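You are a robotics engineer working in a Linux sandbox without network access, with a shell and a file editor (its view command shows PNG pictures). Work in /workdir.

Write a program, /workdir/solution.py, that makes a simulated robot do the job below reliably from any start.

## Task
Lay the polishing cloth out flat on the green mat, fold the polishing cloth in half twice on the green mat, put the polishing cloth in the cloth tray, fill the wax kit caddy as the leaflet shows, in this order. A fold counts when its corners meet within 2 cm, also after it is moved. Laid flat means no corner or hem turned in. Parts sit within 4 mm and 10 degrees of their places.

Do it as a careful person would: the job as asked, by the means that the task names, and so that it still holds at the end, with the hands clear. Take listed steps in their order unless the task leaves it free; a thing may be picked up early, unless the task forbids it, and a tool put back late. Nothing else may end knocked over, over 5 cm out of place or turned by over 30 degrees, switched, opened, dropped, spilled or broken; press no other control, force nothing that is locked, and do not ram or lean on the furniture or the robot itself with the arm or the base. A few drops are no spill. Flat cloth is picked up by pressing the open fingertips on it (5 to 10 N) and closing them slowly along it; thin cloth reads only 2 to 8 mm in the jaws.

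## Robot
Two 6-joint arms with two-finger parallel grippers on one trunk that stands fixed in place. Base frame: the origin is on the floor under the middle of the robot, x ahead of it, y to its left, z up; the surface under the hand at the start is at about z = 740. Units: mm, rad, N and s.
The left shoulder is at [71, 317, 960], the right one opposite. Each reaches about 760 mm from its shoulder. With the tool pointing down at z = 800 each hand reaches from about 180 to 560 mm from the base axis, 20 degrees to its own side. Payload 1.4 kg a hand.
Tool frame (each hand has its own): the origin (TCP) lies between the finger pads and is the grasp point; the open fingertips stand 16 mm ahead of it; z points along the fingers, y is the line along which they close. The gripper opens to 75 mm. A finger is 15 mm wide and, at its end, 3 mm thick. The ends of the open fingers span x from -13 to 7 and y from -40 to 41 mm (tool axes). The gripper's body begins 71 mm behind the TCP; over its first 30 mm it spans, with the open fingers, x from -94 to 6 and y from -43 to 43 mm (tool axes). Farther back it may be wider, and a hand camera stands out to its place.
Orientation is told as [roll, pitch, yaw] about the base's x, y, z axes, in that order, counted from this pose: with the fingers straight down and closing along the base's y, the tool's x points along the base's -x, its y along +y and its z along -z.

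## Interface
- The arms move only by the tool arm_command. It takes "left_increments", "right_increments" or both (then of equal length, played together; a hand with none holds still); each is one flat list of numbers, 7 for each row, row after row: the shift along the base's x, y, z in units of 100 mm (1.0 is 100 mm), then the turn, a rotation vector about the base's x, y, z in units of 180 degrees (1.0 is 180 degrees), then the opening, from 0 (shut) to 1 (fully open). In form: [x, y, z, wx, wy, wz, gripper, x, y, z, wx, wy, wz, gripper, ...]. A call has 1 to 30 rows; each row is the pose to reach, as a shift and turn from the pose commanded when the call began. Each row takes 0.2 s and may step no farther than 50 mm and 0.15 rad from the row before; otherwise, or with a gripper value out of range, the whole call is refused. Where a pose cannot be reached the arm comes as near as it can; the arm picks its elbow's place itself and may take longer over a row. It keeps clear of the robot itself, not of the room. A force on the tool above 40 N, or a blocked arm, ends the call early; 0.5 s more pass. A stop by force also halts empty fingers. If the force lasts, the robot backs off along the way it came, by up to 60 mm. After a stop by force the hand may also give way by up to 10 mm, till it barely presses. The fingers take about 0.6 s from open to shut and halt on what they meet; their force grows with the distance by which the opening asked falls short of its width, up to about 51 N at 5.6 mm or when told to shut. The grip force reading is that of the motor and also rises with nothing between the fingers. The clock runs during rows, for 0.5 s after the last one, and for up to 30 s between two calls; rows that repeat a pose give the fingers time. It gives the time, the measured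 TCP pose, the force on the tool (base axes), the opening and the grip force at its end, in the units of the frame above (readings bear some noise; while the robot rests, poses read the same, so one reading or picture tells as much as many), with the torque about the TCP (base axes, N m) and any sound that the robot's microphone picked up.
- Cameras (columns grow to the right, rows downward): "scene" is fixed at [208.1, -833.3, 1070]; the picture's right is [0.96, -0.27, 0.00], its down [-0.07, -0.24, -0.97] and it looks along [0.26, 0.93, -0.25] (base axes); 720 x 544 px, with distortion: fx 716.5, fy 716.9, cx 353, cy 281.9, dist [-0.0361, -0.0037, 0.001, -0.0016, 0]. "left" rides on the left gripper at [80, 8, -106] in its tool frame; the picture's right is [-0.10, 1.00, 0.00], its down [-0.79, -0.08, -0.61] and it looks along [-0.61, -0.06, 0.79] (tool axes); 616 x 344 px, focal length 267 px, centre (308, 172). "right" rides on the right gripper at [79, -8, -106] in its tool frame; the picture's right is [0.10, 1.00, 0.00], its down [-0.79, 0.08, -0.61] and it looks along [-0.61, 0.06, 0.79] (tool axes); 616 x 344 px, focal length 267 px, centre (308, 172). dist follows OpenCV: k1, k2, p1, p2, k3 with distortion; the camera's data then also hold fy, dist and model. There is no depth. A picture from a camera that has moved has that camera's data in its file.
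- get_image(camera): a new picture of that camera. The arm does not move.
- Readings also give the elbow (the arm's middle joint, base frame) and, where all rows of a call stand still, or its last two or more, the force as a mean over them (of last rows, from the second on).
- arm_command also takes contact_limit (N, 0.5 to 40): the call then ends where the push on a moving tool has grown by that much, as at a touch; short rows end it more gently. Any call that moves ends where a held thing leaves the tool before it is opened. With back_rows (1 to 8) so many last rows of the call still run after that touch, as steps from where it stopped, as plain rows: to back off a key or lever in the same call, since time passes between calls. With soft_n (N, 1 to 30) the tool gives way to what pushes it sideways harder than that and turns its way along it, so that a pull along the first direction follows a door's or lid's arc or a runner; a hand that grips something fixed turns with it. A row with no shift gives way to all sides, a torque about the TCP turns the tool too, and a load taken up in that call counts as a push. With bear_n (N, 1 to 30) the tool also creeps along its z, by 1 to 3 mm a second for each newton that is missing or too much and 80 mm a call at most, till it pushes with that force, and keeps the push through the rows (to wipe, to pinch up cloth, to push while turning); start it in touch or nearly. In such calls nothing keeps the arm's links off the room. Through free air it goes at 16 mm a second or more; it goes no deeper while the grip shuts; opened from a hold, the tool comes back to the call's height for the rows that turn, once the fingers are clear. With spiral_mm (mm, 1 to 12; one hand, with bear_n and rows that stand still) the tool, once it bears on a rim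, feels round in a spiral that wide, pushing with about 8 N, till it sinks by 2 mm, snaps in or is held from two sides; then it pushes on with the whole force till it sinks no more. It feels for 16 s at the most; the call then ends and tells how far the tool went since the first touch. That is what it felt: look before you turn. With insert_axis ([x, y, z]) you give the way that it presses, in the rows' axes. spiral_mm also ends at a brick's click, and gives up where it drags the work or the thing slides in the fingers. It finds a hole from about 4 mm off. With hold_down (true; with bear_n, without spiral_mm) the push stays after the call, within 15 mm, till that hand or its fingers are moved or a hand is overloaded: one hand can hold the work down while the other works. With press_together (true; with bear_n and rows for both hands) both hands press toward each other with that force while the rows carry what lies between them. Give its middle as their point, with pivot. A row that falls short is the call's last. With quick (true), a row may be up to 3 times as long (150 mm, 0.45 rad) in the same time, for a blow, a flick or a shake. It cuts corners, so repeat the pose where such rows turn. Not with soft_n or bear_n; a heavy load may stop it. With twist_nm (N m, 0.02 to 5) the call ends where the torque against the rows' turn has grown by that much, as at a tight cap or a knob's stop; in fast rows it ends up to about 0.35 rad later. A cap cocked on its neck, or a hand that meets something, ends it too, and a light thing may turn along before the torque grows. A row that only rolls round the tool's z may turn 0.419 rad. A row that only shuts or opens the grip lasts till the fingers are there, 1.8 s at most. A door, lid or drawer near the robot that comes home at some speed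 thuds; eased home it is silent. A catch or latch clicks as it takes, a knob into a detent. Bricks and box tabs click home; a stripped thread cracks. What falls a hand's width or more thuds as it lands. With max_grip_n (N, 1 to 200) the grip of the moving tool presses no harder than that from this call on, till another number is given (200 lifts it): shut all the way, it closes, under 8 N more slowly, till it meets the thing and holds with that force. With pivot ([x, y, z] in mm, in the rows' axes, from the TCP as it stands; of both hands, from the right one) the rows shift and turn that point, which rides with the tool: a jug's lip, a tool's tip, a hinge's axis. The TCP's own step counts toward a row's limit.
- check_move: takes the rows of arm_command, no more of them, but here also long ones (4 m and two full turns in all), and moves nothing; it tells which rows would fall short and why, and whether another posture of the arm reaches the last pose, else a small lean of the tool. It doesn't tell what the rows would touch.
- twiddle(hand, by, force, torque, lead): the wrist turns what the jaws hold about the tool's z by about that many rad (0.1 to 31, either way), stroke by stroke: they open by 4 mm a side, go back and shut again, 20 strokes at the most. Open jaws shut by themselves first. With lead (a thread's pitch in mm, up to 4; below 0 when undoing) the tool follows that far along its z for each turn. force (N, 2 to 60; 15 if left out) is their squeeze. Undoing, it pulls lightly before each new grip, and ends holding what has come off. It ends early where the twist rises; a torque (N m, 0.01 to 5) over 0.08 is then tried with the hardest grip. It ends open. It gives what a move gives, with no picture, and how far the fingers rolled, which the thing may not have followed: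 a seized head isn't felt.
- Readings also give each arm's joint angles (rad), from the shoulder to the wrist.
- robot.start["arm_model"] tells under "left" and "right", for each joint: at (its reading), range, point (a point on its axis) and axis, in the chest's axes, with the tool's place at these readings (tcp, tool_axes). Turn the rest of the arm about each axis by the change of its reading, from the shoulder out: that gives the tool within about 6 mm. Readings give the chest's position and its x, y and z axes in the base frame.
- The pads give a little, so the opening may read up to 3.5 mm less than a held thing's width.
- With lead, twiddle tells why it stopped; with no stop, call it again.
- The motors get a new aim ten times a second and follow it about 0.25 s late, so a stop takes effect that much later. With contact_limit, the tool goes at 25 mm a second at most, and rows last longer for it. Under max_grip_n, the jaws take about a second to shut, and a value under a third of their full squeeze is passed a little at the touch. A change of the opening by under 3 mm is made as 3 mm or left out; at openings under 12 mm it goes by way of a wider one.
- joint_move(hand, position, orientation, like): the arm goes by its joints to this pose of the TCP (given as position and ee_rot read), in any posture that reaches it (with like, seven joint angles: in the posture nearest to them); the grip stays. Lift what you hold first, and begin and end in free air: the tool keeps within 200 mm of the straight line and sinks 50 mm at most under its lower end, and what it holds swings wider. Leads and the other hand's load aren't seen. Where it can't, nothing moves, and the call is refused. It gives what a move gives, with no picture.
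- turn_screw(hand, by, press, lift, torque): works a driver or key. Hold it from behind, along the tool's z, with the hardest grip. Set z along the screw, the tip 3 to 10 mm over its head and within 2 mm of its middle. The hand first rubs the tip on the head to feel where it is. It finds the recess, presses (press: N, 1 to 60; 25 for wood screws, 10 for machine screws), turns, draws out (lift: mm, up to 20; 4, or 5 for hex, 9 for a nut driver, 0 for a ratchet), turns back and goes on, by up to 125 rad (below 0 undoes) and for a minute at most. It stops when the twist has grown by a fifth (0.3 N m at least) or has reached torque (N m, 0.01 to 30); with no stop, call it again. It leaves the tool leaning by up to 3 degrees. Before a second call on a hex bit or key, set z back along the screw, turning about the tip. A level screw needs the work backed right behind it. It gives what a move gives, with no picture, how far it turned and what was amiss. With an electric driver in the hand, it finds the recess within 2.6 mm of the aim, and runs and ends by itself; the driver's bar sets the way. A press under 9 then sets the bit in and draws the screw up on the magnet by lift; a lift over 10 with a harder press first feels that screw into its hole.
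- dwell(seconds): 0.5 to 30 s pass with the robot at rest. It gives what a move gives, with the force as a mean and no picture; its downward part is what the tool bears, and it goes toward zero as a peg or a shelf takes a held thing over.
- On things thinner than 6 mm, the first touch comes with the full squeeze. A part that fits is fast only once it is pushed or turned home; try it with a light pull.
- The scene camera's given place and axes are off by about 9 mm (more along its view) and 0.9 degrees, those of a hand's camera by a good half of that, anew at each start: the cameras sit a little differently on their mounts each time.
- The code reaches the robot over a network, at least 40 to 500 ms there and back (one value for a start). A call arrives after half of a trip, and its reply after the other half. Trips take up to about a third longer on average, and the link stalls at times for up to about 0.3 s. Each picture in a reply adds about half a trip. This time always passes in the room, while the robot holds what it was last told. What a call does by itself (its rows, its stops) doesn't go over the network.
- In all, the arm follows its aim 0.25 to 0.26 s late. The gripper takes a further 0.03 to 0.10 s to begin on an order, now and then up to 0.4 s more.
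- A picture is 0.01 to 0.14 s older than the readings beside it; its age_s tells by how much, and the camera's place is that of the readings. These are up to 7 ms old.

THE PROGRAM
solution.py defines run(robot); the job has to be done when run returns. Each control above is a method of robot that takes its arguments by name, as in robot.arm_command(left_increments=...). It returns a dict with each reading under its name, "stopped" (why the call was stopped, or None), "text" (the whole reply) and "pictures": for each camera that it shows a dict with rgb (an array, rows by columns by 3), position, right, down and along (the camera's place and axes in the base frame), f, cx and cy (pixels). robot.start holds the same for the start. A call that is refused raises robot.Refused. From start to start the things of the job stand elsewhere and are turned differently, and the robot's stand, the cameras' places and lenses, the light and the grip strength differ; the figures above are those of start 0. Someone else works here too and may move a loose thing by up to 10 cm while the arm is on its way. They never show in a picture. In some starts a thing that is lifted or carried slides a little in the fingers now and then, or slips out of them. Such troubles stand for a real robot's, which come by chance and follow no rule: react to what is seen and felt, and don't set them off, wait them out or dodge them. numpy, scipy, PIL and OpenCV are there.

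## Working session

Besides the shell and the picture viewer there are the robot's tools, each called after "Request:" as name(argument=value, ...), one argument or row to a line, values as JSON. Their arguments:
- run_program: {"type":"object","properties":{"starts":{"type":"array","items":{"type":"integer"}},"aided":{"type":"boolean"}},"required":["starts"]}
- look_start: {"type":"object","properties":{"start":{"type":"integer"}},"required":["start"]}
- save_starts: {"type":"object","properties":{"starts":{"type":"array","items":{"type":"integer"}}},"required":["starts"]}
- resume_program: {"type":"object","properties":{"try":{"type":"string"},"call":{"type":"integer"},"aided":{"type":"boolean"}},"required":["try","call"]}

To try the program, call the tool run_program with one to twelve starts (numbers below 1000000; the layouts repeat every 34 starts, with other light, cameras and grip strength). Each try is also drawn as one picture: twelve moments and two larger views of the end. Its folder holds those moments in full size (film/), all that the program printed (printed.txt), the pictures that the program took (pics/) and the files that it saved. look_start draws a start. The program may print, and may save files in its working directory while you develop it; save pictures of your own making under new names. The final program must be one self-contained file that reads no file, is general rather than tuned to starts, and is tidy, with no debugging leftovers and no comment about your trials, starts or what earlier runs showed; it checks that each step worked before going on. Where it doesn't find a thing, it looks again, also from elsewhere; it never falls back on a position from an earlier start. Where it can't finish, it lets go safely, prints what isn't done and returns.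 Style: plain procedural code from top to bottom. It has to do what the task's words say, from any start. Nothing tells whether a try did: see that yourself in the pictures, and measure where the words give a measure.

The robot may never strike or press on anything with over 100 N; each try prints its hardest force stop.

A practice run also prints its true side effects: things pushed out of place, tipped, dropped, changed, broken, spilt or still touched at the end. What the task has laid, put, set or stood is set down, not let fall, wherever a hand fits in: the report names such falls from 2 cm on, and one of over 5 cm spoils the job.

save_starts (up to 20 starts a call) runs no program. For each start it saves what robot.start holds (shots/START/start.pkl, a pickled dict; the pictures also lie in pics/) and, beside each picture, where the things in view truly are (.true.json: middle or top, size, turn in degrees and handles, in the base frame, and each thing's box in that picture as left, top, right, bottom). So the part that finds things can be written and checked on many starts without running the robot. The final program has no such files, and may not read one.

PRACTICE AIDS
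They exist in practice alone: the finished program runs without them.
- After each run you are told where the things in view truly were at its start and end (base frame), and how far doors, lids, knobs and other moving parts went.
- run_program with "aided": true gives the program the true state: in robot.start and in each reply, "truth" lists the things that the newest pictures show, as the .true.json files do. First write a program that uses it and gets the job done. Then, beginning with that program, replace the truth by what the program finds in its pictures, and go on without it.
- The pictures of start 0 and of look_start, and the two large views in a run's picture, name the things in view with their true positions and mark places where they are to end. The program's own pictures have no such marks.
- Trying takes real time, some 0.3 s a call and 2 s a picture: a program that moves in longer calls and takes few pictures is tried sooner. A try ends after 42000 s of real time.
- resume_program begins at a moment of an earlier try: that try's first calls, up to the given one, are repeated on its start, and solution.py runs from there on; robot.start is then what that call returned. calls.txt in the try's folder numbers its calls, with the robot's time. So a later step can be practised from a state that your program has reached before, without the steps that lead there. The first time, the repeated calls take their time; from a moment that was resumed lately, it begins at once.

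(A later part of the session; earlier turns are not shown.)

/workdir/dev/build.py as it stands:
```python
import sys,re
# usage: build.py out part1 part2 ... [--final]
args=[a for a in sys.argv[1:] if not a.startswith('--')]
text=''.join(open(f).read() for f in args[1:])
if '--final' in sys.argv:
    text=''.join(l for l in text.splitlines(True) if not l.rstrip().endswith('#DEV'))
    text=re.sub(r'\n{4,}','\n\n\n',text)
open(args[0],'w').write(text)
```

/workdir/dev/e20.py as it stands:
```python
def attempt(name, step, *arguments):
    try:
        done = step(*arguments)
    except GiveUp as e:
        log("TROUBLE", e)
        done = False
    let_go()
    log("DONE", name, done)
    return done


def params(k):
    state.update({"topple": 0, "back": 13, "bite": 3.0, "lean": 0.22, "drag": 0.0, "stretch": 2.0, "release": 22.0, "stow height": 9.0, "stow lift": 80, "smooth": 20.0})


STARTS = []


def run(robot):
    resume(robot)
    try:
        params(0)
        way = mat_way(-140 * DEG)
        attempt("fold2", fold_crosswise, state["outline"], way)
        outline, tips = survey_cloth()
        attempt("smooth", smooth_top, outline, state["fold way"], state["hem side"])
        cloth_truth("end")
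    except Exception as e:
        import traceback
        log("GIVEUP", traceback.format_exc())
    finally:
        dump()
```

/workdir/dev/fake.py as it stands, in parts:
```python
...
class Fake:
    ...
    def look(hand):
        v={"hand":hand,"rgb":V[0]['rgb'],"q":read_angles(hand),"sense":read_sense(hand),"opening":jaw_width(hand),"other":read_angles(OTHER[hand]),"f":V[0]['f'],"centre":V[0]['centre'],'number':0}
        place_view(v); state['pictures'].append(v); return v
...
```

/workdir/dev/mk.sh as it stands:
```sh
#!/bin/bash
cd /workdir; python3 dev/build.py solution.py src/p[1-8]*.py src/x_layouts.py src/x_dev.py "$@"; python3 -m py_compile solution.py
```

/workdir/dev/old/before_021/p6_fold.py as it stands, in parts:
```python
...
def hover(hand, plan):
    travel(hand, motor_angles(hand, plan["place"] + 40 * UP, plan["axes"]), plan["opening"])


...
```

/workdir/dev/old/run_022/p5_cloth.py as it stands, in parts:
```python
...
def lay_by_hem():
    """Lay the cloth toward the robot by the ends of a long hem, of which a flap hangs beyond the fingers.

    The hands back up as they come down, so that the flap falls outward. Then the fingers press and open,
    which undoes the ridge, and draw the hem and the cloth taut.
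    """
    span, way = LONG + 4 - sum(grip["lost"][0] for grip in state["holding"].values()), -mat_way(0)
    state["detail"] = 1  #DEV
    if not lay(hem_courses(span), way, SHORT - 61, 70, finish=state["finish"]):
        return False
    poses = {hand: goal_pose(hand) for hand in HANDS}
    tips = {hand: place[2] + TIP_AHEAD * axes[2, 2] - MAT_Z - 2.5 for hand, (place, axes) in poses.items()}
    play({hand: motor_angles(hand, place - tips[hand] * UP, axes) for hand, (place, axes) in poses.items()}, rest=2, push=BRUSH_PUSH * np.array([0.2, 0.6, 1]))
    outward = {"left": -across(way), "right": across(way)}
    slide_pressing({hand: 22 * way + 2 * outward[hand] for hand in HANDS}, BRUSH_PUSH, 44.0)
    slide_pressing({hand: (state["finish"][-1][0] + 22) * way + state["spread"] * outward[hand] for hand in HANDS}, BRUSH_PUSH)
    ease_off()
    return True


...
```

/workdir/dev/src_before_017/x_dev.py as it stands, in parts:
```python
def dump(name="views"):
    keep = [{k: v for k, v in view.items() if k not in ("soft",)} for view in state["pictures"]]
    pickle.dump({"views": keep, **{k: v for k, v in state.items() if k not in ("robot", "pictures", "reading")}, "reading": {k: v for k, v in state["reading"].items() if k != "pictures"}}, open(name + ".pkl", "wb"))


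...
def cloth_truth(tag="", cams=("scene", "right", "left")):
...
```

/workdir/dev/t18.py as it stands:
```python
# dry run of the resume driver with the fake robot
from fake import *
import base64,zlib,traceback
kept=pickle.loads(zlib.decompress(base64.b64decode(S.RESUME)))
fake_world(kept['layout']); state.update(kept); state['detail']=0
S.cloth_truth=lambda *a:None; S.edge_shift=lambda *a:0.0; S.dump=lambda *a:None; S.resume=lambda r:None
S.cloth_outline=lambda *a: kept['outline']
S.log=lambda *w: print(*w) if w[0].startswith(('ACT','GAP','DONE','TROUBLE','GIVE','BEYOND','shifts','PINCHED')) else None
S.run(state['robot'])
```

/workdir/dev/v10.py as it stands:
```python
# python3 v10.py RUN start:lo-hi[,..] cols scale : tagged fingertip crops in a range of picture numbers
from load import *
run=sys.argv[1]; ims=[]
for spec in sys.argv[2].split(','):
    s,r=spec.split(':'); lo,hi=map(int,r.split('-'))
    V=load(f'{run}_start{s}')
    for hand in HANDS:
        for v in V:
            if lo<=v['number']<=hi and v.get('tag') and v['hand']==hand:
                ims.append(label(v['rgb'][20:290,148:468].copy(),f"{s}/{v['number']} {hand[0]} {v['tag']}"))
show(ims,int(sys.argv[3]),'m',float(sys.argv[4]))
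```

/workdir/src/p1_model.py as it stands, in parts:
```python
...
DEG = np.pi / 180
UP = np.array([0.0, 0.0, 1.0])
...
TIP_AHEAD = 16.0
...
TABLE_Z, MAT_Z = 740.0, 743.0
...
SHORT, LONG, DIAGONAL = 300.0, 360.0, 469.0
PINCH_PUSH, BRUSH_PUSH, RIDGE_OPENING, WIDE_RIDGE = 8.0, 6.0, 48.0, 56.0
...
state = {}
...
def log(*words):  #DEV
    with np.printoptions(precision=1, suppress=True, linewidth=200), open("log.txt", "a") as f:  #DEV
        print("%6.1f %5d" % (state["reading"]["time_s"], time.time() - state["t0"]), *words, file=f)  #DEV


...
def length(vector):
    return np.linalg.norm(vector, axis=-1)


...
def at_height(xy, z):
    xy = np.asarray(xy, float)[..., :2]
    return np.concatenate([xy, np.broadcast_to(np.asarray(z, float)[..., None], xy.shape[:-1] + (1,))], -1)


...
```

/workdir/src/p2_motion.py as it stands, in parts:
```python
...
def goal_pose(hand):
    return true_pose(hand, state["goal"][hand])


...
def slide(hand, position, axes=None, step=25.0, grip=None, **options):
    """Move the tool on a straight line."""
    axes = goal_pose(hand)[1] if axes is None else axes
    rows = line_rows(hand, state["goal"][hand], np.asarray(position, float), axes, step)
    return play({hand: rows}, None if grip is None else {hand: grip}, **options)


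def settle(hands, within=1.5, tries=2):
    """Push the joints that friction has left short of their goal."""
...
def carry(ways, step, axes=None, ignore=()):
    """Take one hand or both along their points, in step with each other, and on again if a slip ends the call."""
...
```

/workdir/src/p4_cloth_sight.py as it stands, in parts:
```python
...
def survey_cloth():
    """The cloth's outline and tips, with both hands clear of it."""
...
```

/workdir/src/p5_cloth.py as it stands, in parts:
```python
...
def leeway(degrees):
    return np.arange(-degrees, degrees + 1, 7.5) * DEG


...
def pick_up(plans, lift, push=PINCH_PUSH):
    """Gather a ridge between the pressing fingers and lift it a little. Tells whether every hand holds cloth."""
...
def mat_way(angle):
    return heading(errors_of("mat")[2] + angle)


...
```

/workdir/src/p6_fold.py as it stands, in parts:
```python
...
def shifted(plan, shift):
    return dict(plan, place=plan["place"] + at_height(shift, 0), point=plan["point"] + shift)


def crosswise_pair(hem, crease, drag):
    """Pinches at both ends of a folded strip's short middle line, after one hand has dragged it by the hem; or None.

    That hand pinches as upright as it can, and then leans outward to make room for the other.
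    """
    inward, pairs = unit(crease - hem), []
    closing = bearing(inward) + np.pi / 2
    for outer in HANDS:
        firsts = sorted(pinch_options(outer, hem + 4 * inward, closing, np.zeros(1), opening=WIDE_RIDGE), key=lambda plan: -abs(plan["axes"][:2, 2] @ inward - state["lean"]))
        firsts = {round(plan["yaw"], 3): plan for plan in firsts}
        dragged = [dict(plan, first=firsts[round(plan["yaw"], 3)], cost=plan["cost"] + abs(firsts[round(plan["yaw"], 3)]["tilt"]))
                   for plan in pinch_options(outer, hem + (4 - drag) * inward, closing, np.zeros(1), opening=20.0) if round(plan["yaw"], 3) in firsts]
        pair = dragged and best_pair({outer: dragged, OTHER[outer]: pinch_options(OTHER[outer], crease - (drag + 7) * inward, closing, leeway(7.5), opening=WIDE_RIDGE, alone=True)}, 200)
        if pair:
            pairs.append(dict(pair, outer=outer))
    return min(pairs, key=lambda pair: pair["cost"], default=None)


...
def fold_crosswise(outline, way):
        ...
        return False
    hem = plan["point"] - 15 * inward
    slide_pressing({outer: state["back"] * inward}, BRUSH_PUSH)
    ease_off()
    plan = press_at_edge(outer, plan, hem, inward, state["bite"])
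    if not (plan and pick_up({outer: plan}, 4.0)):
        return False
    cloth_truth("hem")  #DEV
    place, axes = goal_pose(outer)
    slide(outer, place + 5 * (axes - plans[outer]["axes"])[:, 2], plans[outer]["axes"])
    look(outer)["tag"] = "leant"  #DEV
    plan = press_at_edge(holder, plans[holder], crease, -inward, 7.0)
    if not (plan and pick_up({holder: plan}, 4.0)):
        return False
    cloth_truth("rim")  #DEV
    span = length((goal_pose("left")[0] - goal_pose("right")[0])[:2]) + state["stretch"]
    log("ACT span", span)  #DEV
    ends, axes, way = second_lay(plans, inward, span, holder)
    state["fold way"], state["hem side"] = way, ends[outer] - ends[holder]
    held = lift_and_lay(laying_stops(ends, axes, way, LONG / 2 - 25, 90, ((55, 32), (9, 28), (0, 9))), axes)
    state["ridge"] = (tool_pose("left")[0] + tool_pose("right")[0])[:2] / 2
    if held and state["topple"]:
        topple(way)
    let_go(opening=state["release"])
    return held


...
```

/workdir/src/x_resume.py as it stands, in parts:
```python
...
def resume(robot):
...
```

View /workdir/view/m.png

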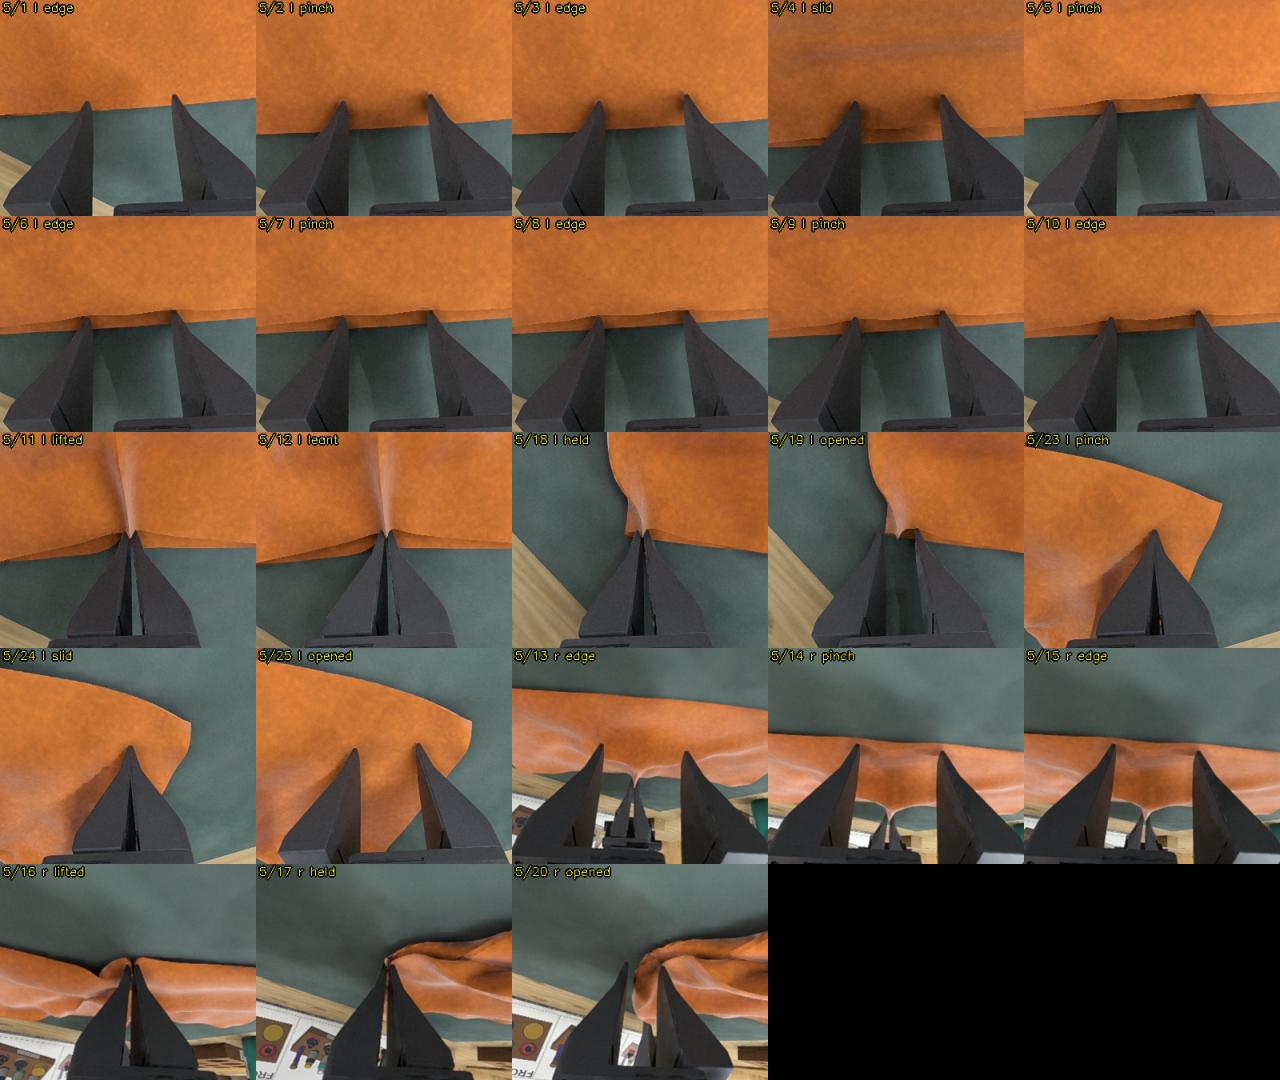

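```bash
cd /workdir
python3 - <<'E'
s=open('src/p6_fold.py').read()
a=s.index('''    place, axes = goal_pose(outer)
    slide(outer, place + 5'''); b=s.index('''    cloth_truth("rim")''')
s=s[:a]+'''    lifted = at_height(plan["point"] - state["drag"] * inward, MAT_Z + TIP_AHEAD + state["rise"])
    carry({outer: [lifted]}, 4, {outer: plans[outer]["axes"]})
    cloth_truth("dragged")  #DEV
    look(outer)["tag"] = "dragged"  #DEV
    plan = shifted(plans[holder], lifted[:2] + (SHORT / 2 - 18) * inward - plans[holder]["point"])
    if not hover(holder, plan):
        return False
    state["holding"][holder] = plan
    slide(holder, plan["place"] + state["crease height"] * UP, step=12)
    settle([holder])
    look(holder)["tag"] = "around"  #DEV
    if not pick_up({holder: plan}, 4.0, 0.0):
        return False
'''+s[b:]
s=s.replace('''leeway(7.5), opening=WIDE_RIDGE, alone=True)''','''leeway(7.5), opening=70.0, alone=True)''')
s=s.replace('''((55, 32), (9, 28), (0, 9))''','''state["finish"]''')
s=s.replace('''hem + (4 - drag) * inward''','''hem + (13 - drag) * inward''')
open('src/p6_fold.py','w').write(s)
s=open('dev/e20.py').read()
a=s.index('def params'); 
s=s[:a]+'''def params(k):
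    state.update({"topple": 0, "back": 14, "bite": 6.5, "lean": -0.42, "drag": 20.0, "rise": 24.0, "crease height": 12.0, "stretch": 2.0, "release": 22.0, "stow height": 9.0, "stow lift": 80, "smooth": 20.0,
                  "finish": ((75, 32), (48, 9), (0, 7))})


STARTS = []


def spread():
    t = state.get("truths") and state["truths"][-1][2]
    c = np.array(t["own_corners"]) if t else np.zeros((4, 3))
    log("TRUTH spread", length(c[:, None] - c).max())
    return length(c[:, None] - c).max()


def run(robot):
    resume(robot)
    try:
        params(0)
        way = mat_way(-140 * DEG)
        attempt("fold2", fold_crosswise, state["outline"], way)
        outline, tips = survey_cloth()
        if spread() < 25:
            attempt("stow", stow, outline)
            cloth_truth("end")
            spread()
    except Exception as e:
        import traceback
        log("GIVEUP", traceback.format_exc())
    finally:
        dump()
'''
open('dev/e20.py','w').write(s)
E
cd dev; ./mk.sh src/x_resume.py dev/e20.py; W=2 python3 t18.py
```

```text
ACT fold2 left 1.3062514117913313 [('l', 0, 39, -28, 'camera in 0.9 lean in -0.5'), ('r', 0, 39, 32, 'camera in 0.8 lean in 0.5'), ('f', 0, 39, 24, 'camera in 0.9 lean in 0.4')]
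PINCHED [('left', 2.0, 0, 39, 24)]
PINCHED [('right', 2.0, 0, 39, 32)]
ACT span 137.88184346818946
ACT lay2 0.35349868095368964 [ 60.1 -60.1] -45.55833457768835
shifts [0.0, 0.0, 0.0, 0.0, 0.0, 0.0, 0.0]
GAP 25
GAP 17
GAP 22
DONE fold2 True
```

```bash
cd /workdir/dev; sed -i 's/"back": 14, "bite": 6.5/"back": 15, "bite": 7.5/' e20.py; ./mk.sh src/x_resume.py dev/e20.py
```

```text
(no output)
```

Request:
resume_program(
  try="022_start5",
  call=249,
  aided=true,
)

```text
start 5: the program ran to its end; ended at 479 s after 45 calls; force stops 1, the hardest at 54 N; side effects: none; picture: runs/026_start5/film.png
truly, at the start (base frame, mm): polishing cloth middle [392.0, 108.0, 764.0], its own corners [[403.0, 176.0, 746.0], [485.0, 132.0, 750.0], [333.0, 54.0, 744.0], [378.0, 186.0, 746.0]], 26% lying open; green mat top [390.0, 100.0, 743.0], turned -90.0 degrees; tray top [390.0, -255.0, 744.0], turned -90.0 degrees; wax kit caddy middle [490.0, 491.0, 755.0], turned -90.0 degrees; polish bottle middle [371.0, 427.0, 797.0], turned -96.0 degrees; glass rinse bottle middle [369.0, 361.0, 795.0], turned 114.0 degrees; tire gel bottle middle [314.0, 484.0, 790.0], turned -84.0 degrees; detailing brush middle [652.0, 375.0, 806.0], turned -98.0 degrees; car wax tin middle [276.0, 388.0, 763.0], turned 148.0 degrees; buffing pad middle [371.0, 590.0, 767.0], turned 158.0 degrees; waxing pad middle [286.0, 560.0, 767.0], turned -135.0 degrees; cloth tray middle [390.0, -255.0, 754.0], turned -90.0 degrees
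truly, at the end (base frame, mm): polishing cloth middle [406.0, 98.0, 752.0], its own corners [[559.0, 22.0, 748.0], [361.0, 250.0, 746.0], [365.0, 257.0, 744.0], [549.0, 40.0, 744.0]], 44% lying open; green mat top [390.0, 100.0, 743.0], turned -90.0 degrees; tray top [390.0, -255.0, 744.0], turned -90.0 degrees; wax kit caddy middle [490.0, 491.0, 755.0], turned -90.0 degrees; polish bottle middle [371.0, 427.0, 797.0], turned -96.0 degrees; glass rinse bottle middle [369.0, 361.0, 795.0], turned 114.0 degrees; tire gel bottle middle [314.0, 484.0, 790.0], turned -84.0 degrees; detailing brush middle [652.0, 375.0, 806.0], turned -98.0 degrees; car wax tin middle [276.0, 388.0, 763.0], turned 148.0 degrees; waxing pad middle [286.0, 560.0, 767.0], turned -135.0 degrees; drying block middle [652.0, 375.0, 755.0], turned -98.0 degrees; cloth tray middle [390.0, -255.0, 754.0], turned -90.0 degrees; leaflet middle [788.0, 84.0, 873.0], turned -88.0 degrees
```

```bash
cd /workdir; grep -E "TRUTH|BITE|PINCHED|ACT|DONE|TROUBLE|GIVE|TEXT" runs/026_start5/log.txt | cut -c1-200; cd dev; python3 v10.py 026 5:1-50 5 0.8
```

```text
 425.5     7 ACT fold2 left 1.3062514117913313 [('l', 0, 39, -28, 'camera in 0.9 lean in -0.5'), ('r', 0, 39, 32, 'camera in 0.8 lean in 0.5'), ('f', 0, 39, 24, 'camera in 0.9 lean in 0.4')]
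 434.9    45 BITE left 11.41974289440988 aside 0.00045845224449113527
 444.1   140 BITE left 4.861566951389001 aside -3.8006626360298963
 446.4   160   TEXT stopped in row 6 (left hand): the force on the tool passed its limit at 54 N (the readings are from after the stop); the commanded pose is now the measured one ['stops so far: 1, t
 450.2   205 PINCHED [('left', 1.8, 0, 39, 24)]
 450.2   209 TRUTH hem [[166, -78, 7], [-29, 150, 3], [-25, 157, 1], [154, -62, 1]] open 0.47 top 30.0 sides [300.   8. 283.  21.] diag [303. 280.]
 452.8   237 TRUTH dragged [[168, -77, 4], [-29, 150, 3], [-25, 157, 1], [159, -60, 1]] open 0.44 top 53.0 sides [301.   8. 285.  19.] diag [303. 282.]
 465.1   342 PINCHED [('right', 0.0, 0, 39, 32)]
 470.1   381 DONE fold2 False
 478.5   406 TRUTH survey [[169, -78, 5], [-29, 150, 3], [-25, 157, 1], [159, -60, 1]] open 0.44 top 45.0 sides [302.   8. 285.  21.] diag [305. 282.]
 478.5   406 TRUTH spread 304.75728047086915
```

View /workdir/view/m.png

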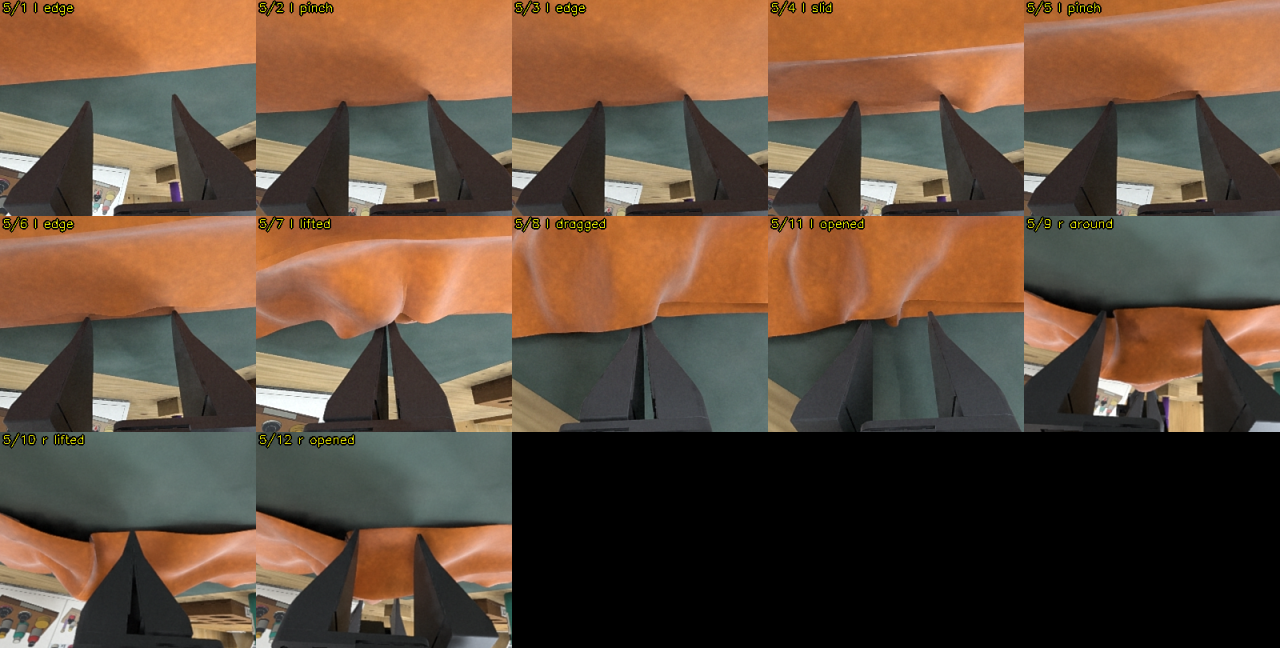

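```bash
cd /workdir; awk '$1>433 && $1<466' runs/026_start5/log.txt | grep -v -E "picture|EDGE" | cut -c1-210
```

```text
 433.5    29   settle [array([ 0.9,  1.8, -0. ])]
 434.9    40   left 4 rows to [441.8 110.9 762.4] off [-0.3 -0.1  1.1] F [2.5, -2.5, 10.8] w 56.4  
 434.9    45 BITE left 11.41974289440988 aside 0.00045845224449113527
 436.5    61   left 3 rows to [430.2 101.5 762.4] off [3.8 4.3 0.9] F [4.9, 0.5, 5.7] w 56.4  
 437.5    75   left 2 rows to [426.4  97.2 762.4] off [1.9 4.2 1.1] F [3.0, 2.2, 5.5] w 56.4  
 439.7   107   left 7 rows to [427.4 100.4 763.1] off [3.6 2.5 1.5] F [2.2, -1.3, 2.5] w 56.4  
 441.2   121   left 5 rows to [447.6 115.7 774.4] off [-0.3 -1.6  1.2] F [-3.5, 2.3, 0.6] w 56.4  
 442.0   123   settle [array([ 1.3, -0.1,  1.6])]
 442.8   125   settle [array([-0.1,  0.1,  0.2])]
 444.1   134   left 4 rows to [447.6 115.7 762.4] off [-3.9  1.4 -1.6] F [-4.3, 1.6, 10.7] w 56.4  
 444.1   140 BITE left 4.861566951389001 aside -3.8006626360298963
 446.4   160   left 17 rows to [447.6 115.7 762.4] off [-3.5  2.2  1.6] F [3.0, -2.6, -0.3] w 30.0 stopped in row 6 (left hand): the force on the tool passed its limit at 54 N (the readings are from after the s
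 446.4   160   TEXT stopped in row 6 (left hand): the force on the tool passed its limit at 54 N (the readings are from after the stop); the commanded pose is now the measured one ['stops so far: 1, the hardest
 449.0   190   left 10 rows to [447.6 115.7 762.4] off [-2.7  0.7 -0.2] F [-2.9, 1.6, 9.1] w 2.1  
 450.2   204   left 3 rows to [447.6 115.7 766.4] off [-1.2 -0.2  0.5] F [1.2, -0.1, -2.1] w 1.8  
 450.2   205 PINCHED [('left', 1.8, 0, 39, 24)]
 450.2   209 TRUTH hem [[166, -78, 7], [-29, 150, 3], [-25, 157, 1], [154, -62, 1]] open 0.47 top 30.0 sides [300.   8. 283.  21.] diag [303. 280.]
 452.8   235   left 8 rows to [464.3 129.2 783. ] off [0.4 2.7 1.6] F [-0.3, 0.3, -1.3] w 1.8  
 452.8   237 TRUTH dragged [[168, -77, 4], [-29, 150, 3], [-25, 157, 1], [159, -60, 1]] open 0.44 top 53.0 sides [301.   8. 285.  19.] diag [303. 282.]
 457.9   280   right 18 rows to [358.9  43.5 802. ] off [-0.1 -0.3  1.4] F [-0.8, -0.7, 2.3] w 69.6  
 459.1   290   right 3 rows to [358.9  43.5 774. ] off [-0.4  1.   1. ] F [0.0, -0.3, 1.3] w 69.6  
 464.0   331   right 20 rows to [358.9  43.5 773.9] off [ 0.2 -0.5 -0.6] F [-0.6, 0.2, 0.7] w 0.0  
 465.1   340   right 3 rows to [358.9  43.5 777.9] off [-2.4 -3.6 -6. ] F [0.7, 1.6, -3.5] w 0.0  
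 465.1   342 PINCHED [('right', 0.0, 0, 39, 32)]
```

```bash
cd /workdir; ls; wc -l src/p*.py src/x_dev.py
```

```text
__pycache__
dev
pics
runs
shots
solution.py
src
start0
view
  255 src/p1_model.py
  392 src/p2_motion.py
  347 src/p3_sight.py
  139 src/p4_cloth_sight.py
  448 src/p5_cloth.py
  281 src/p6_fold.py
   47 src/x_dev.py
 1909 total
```

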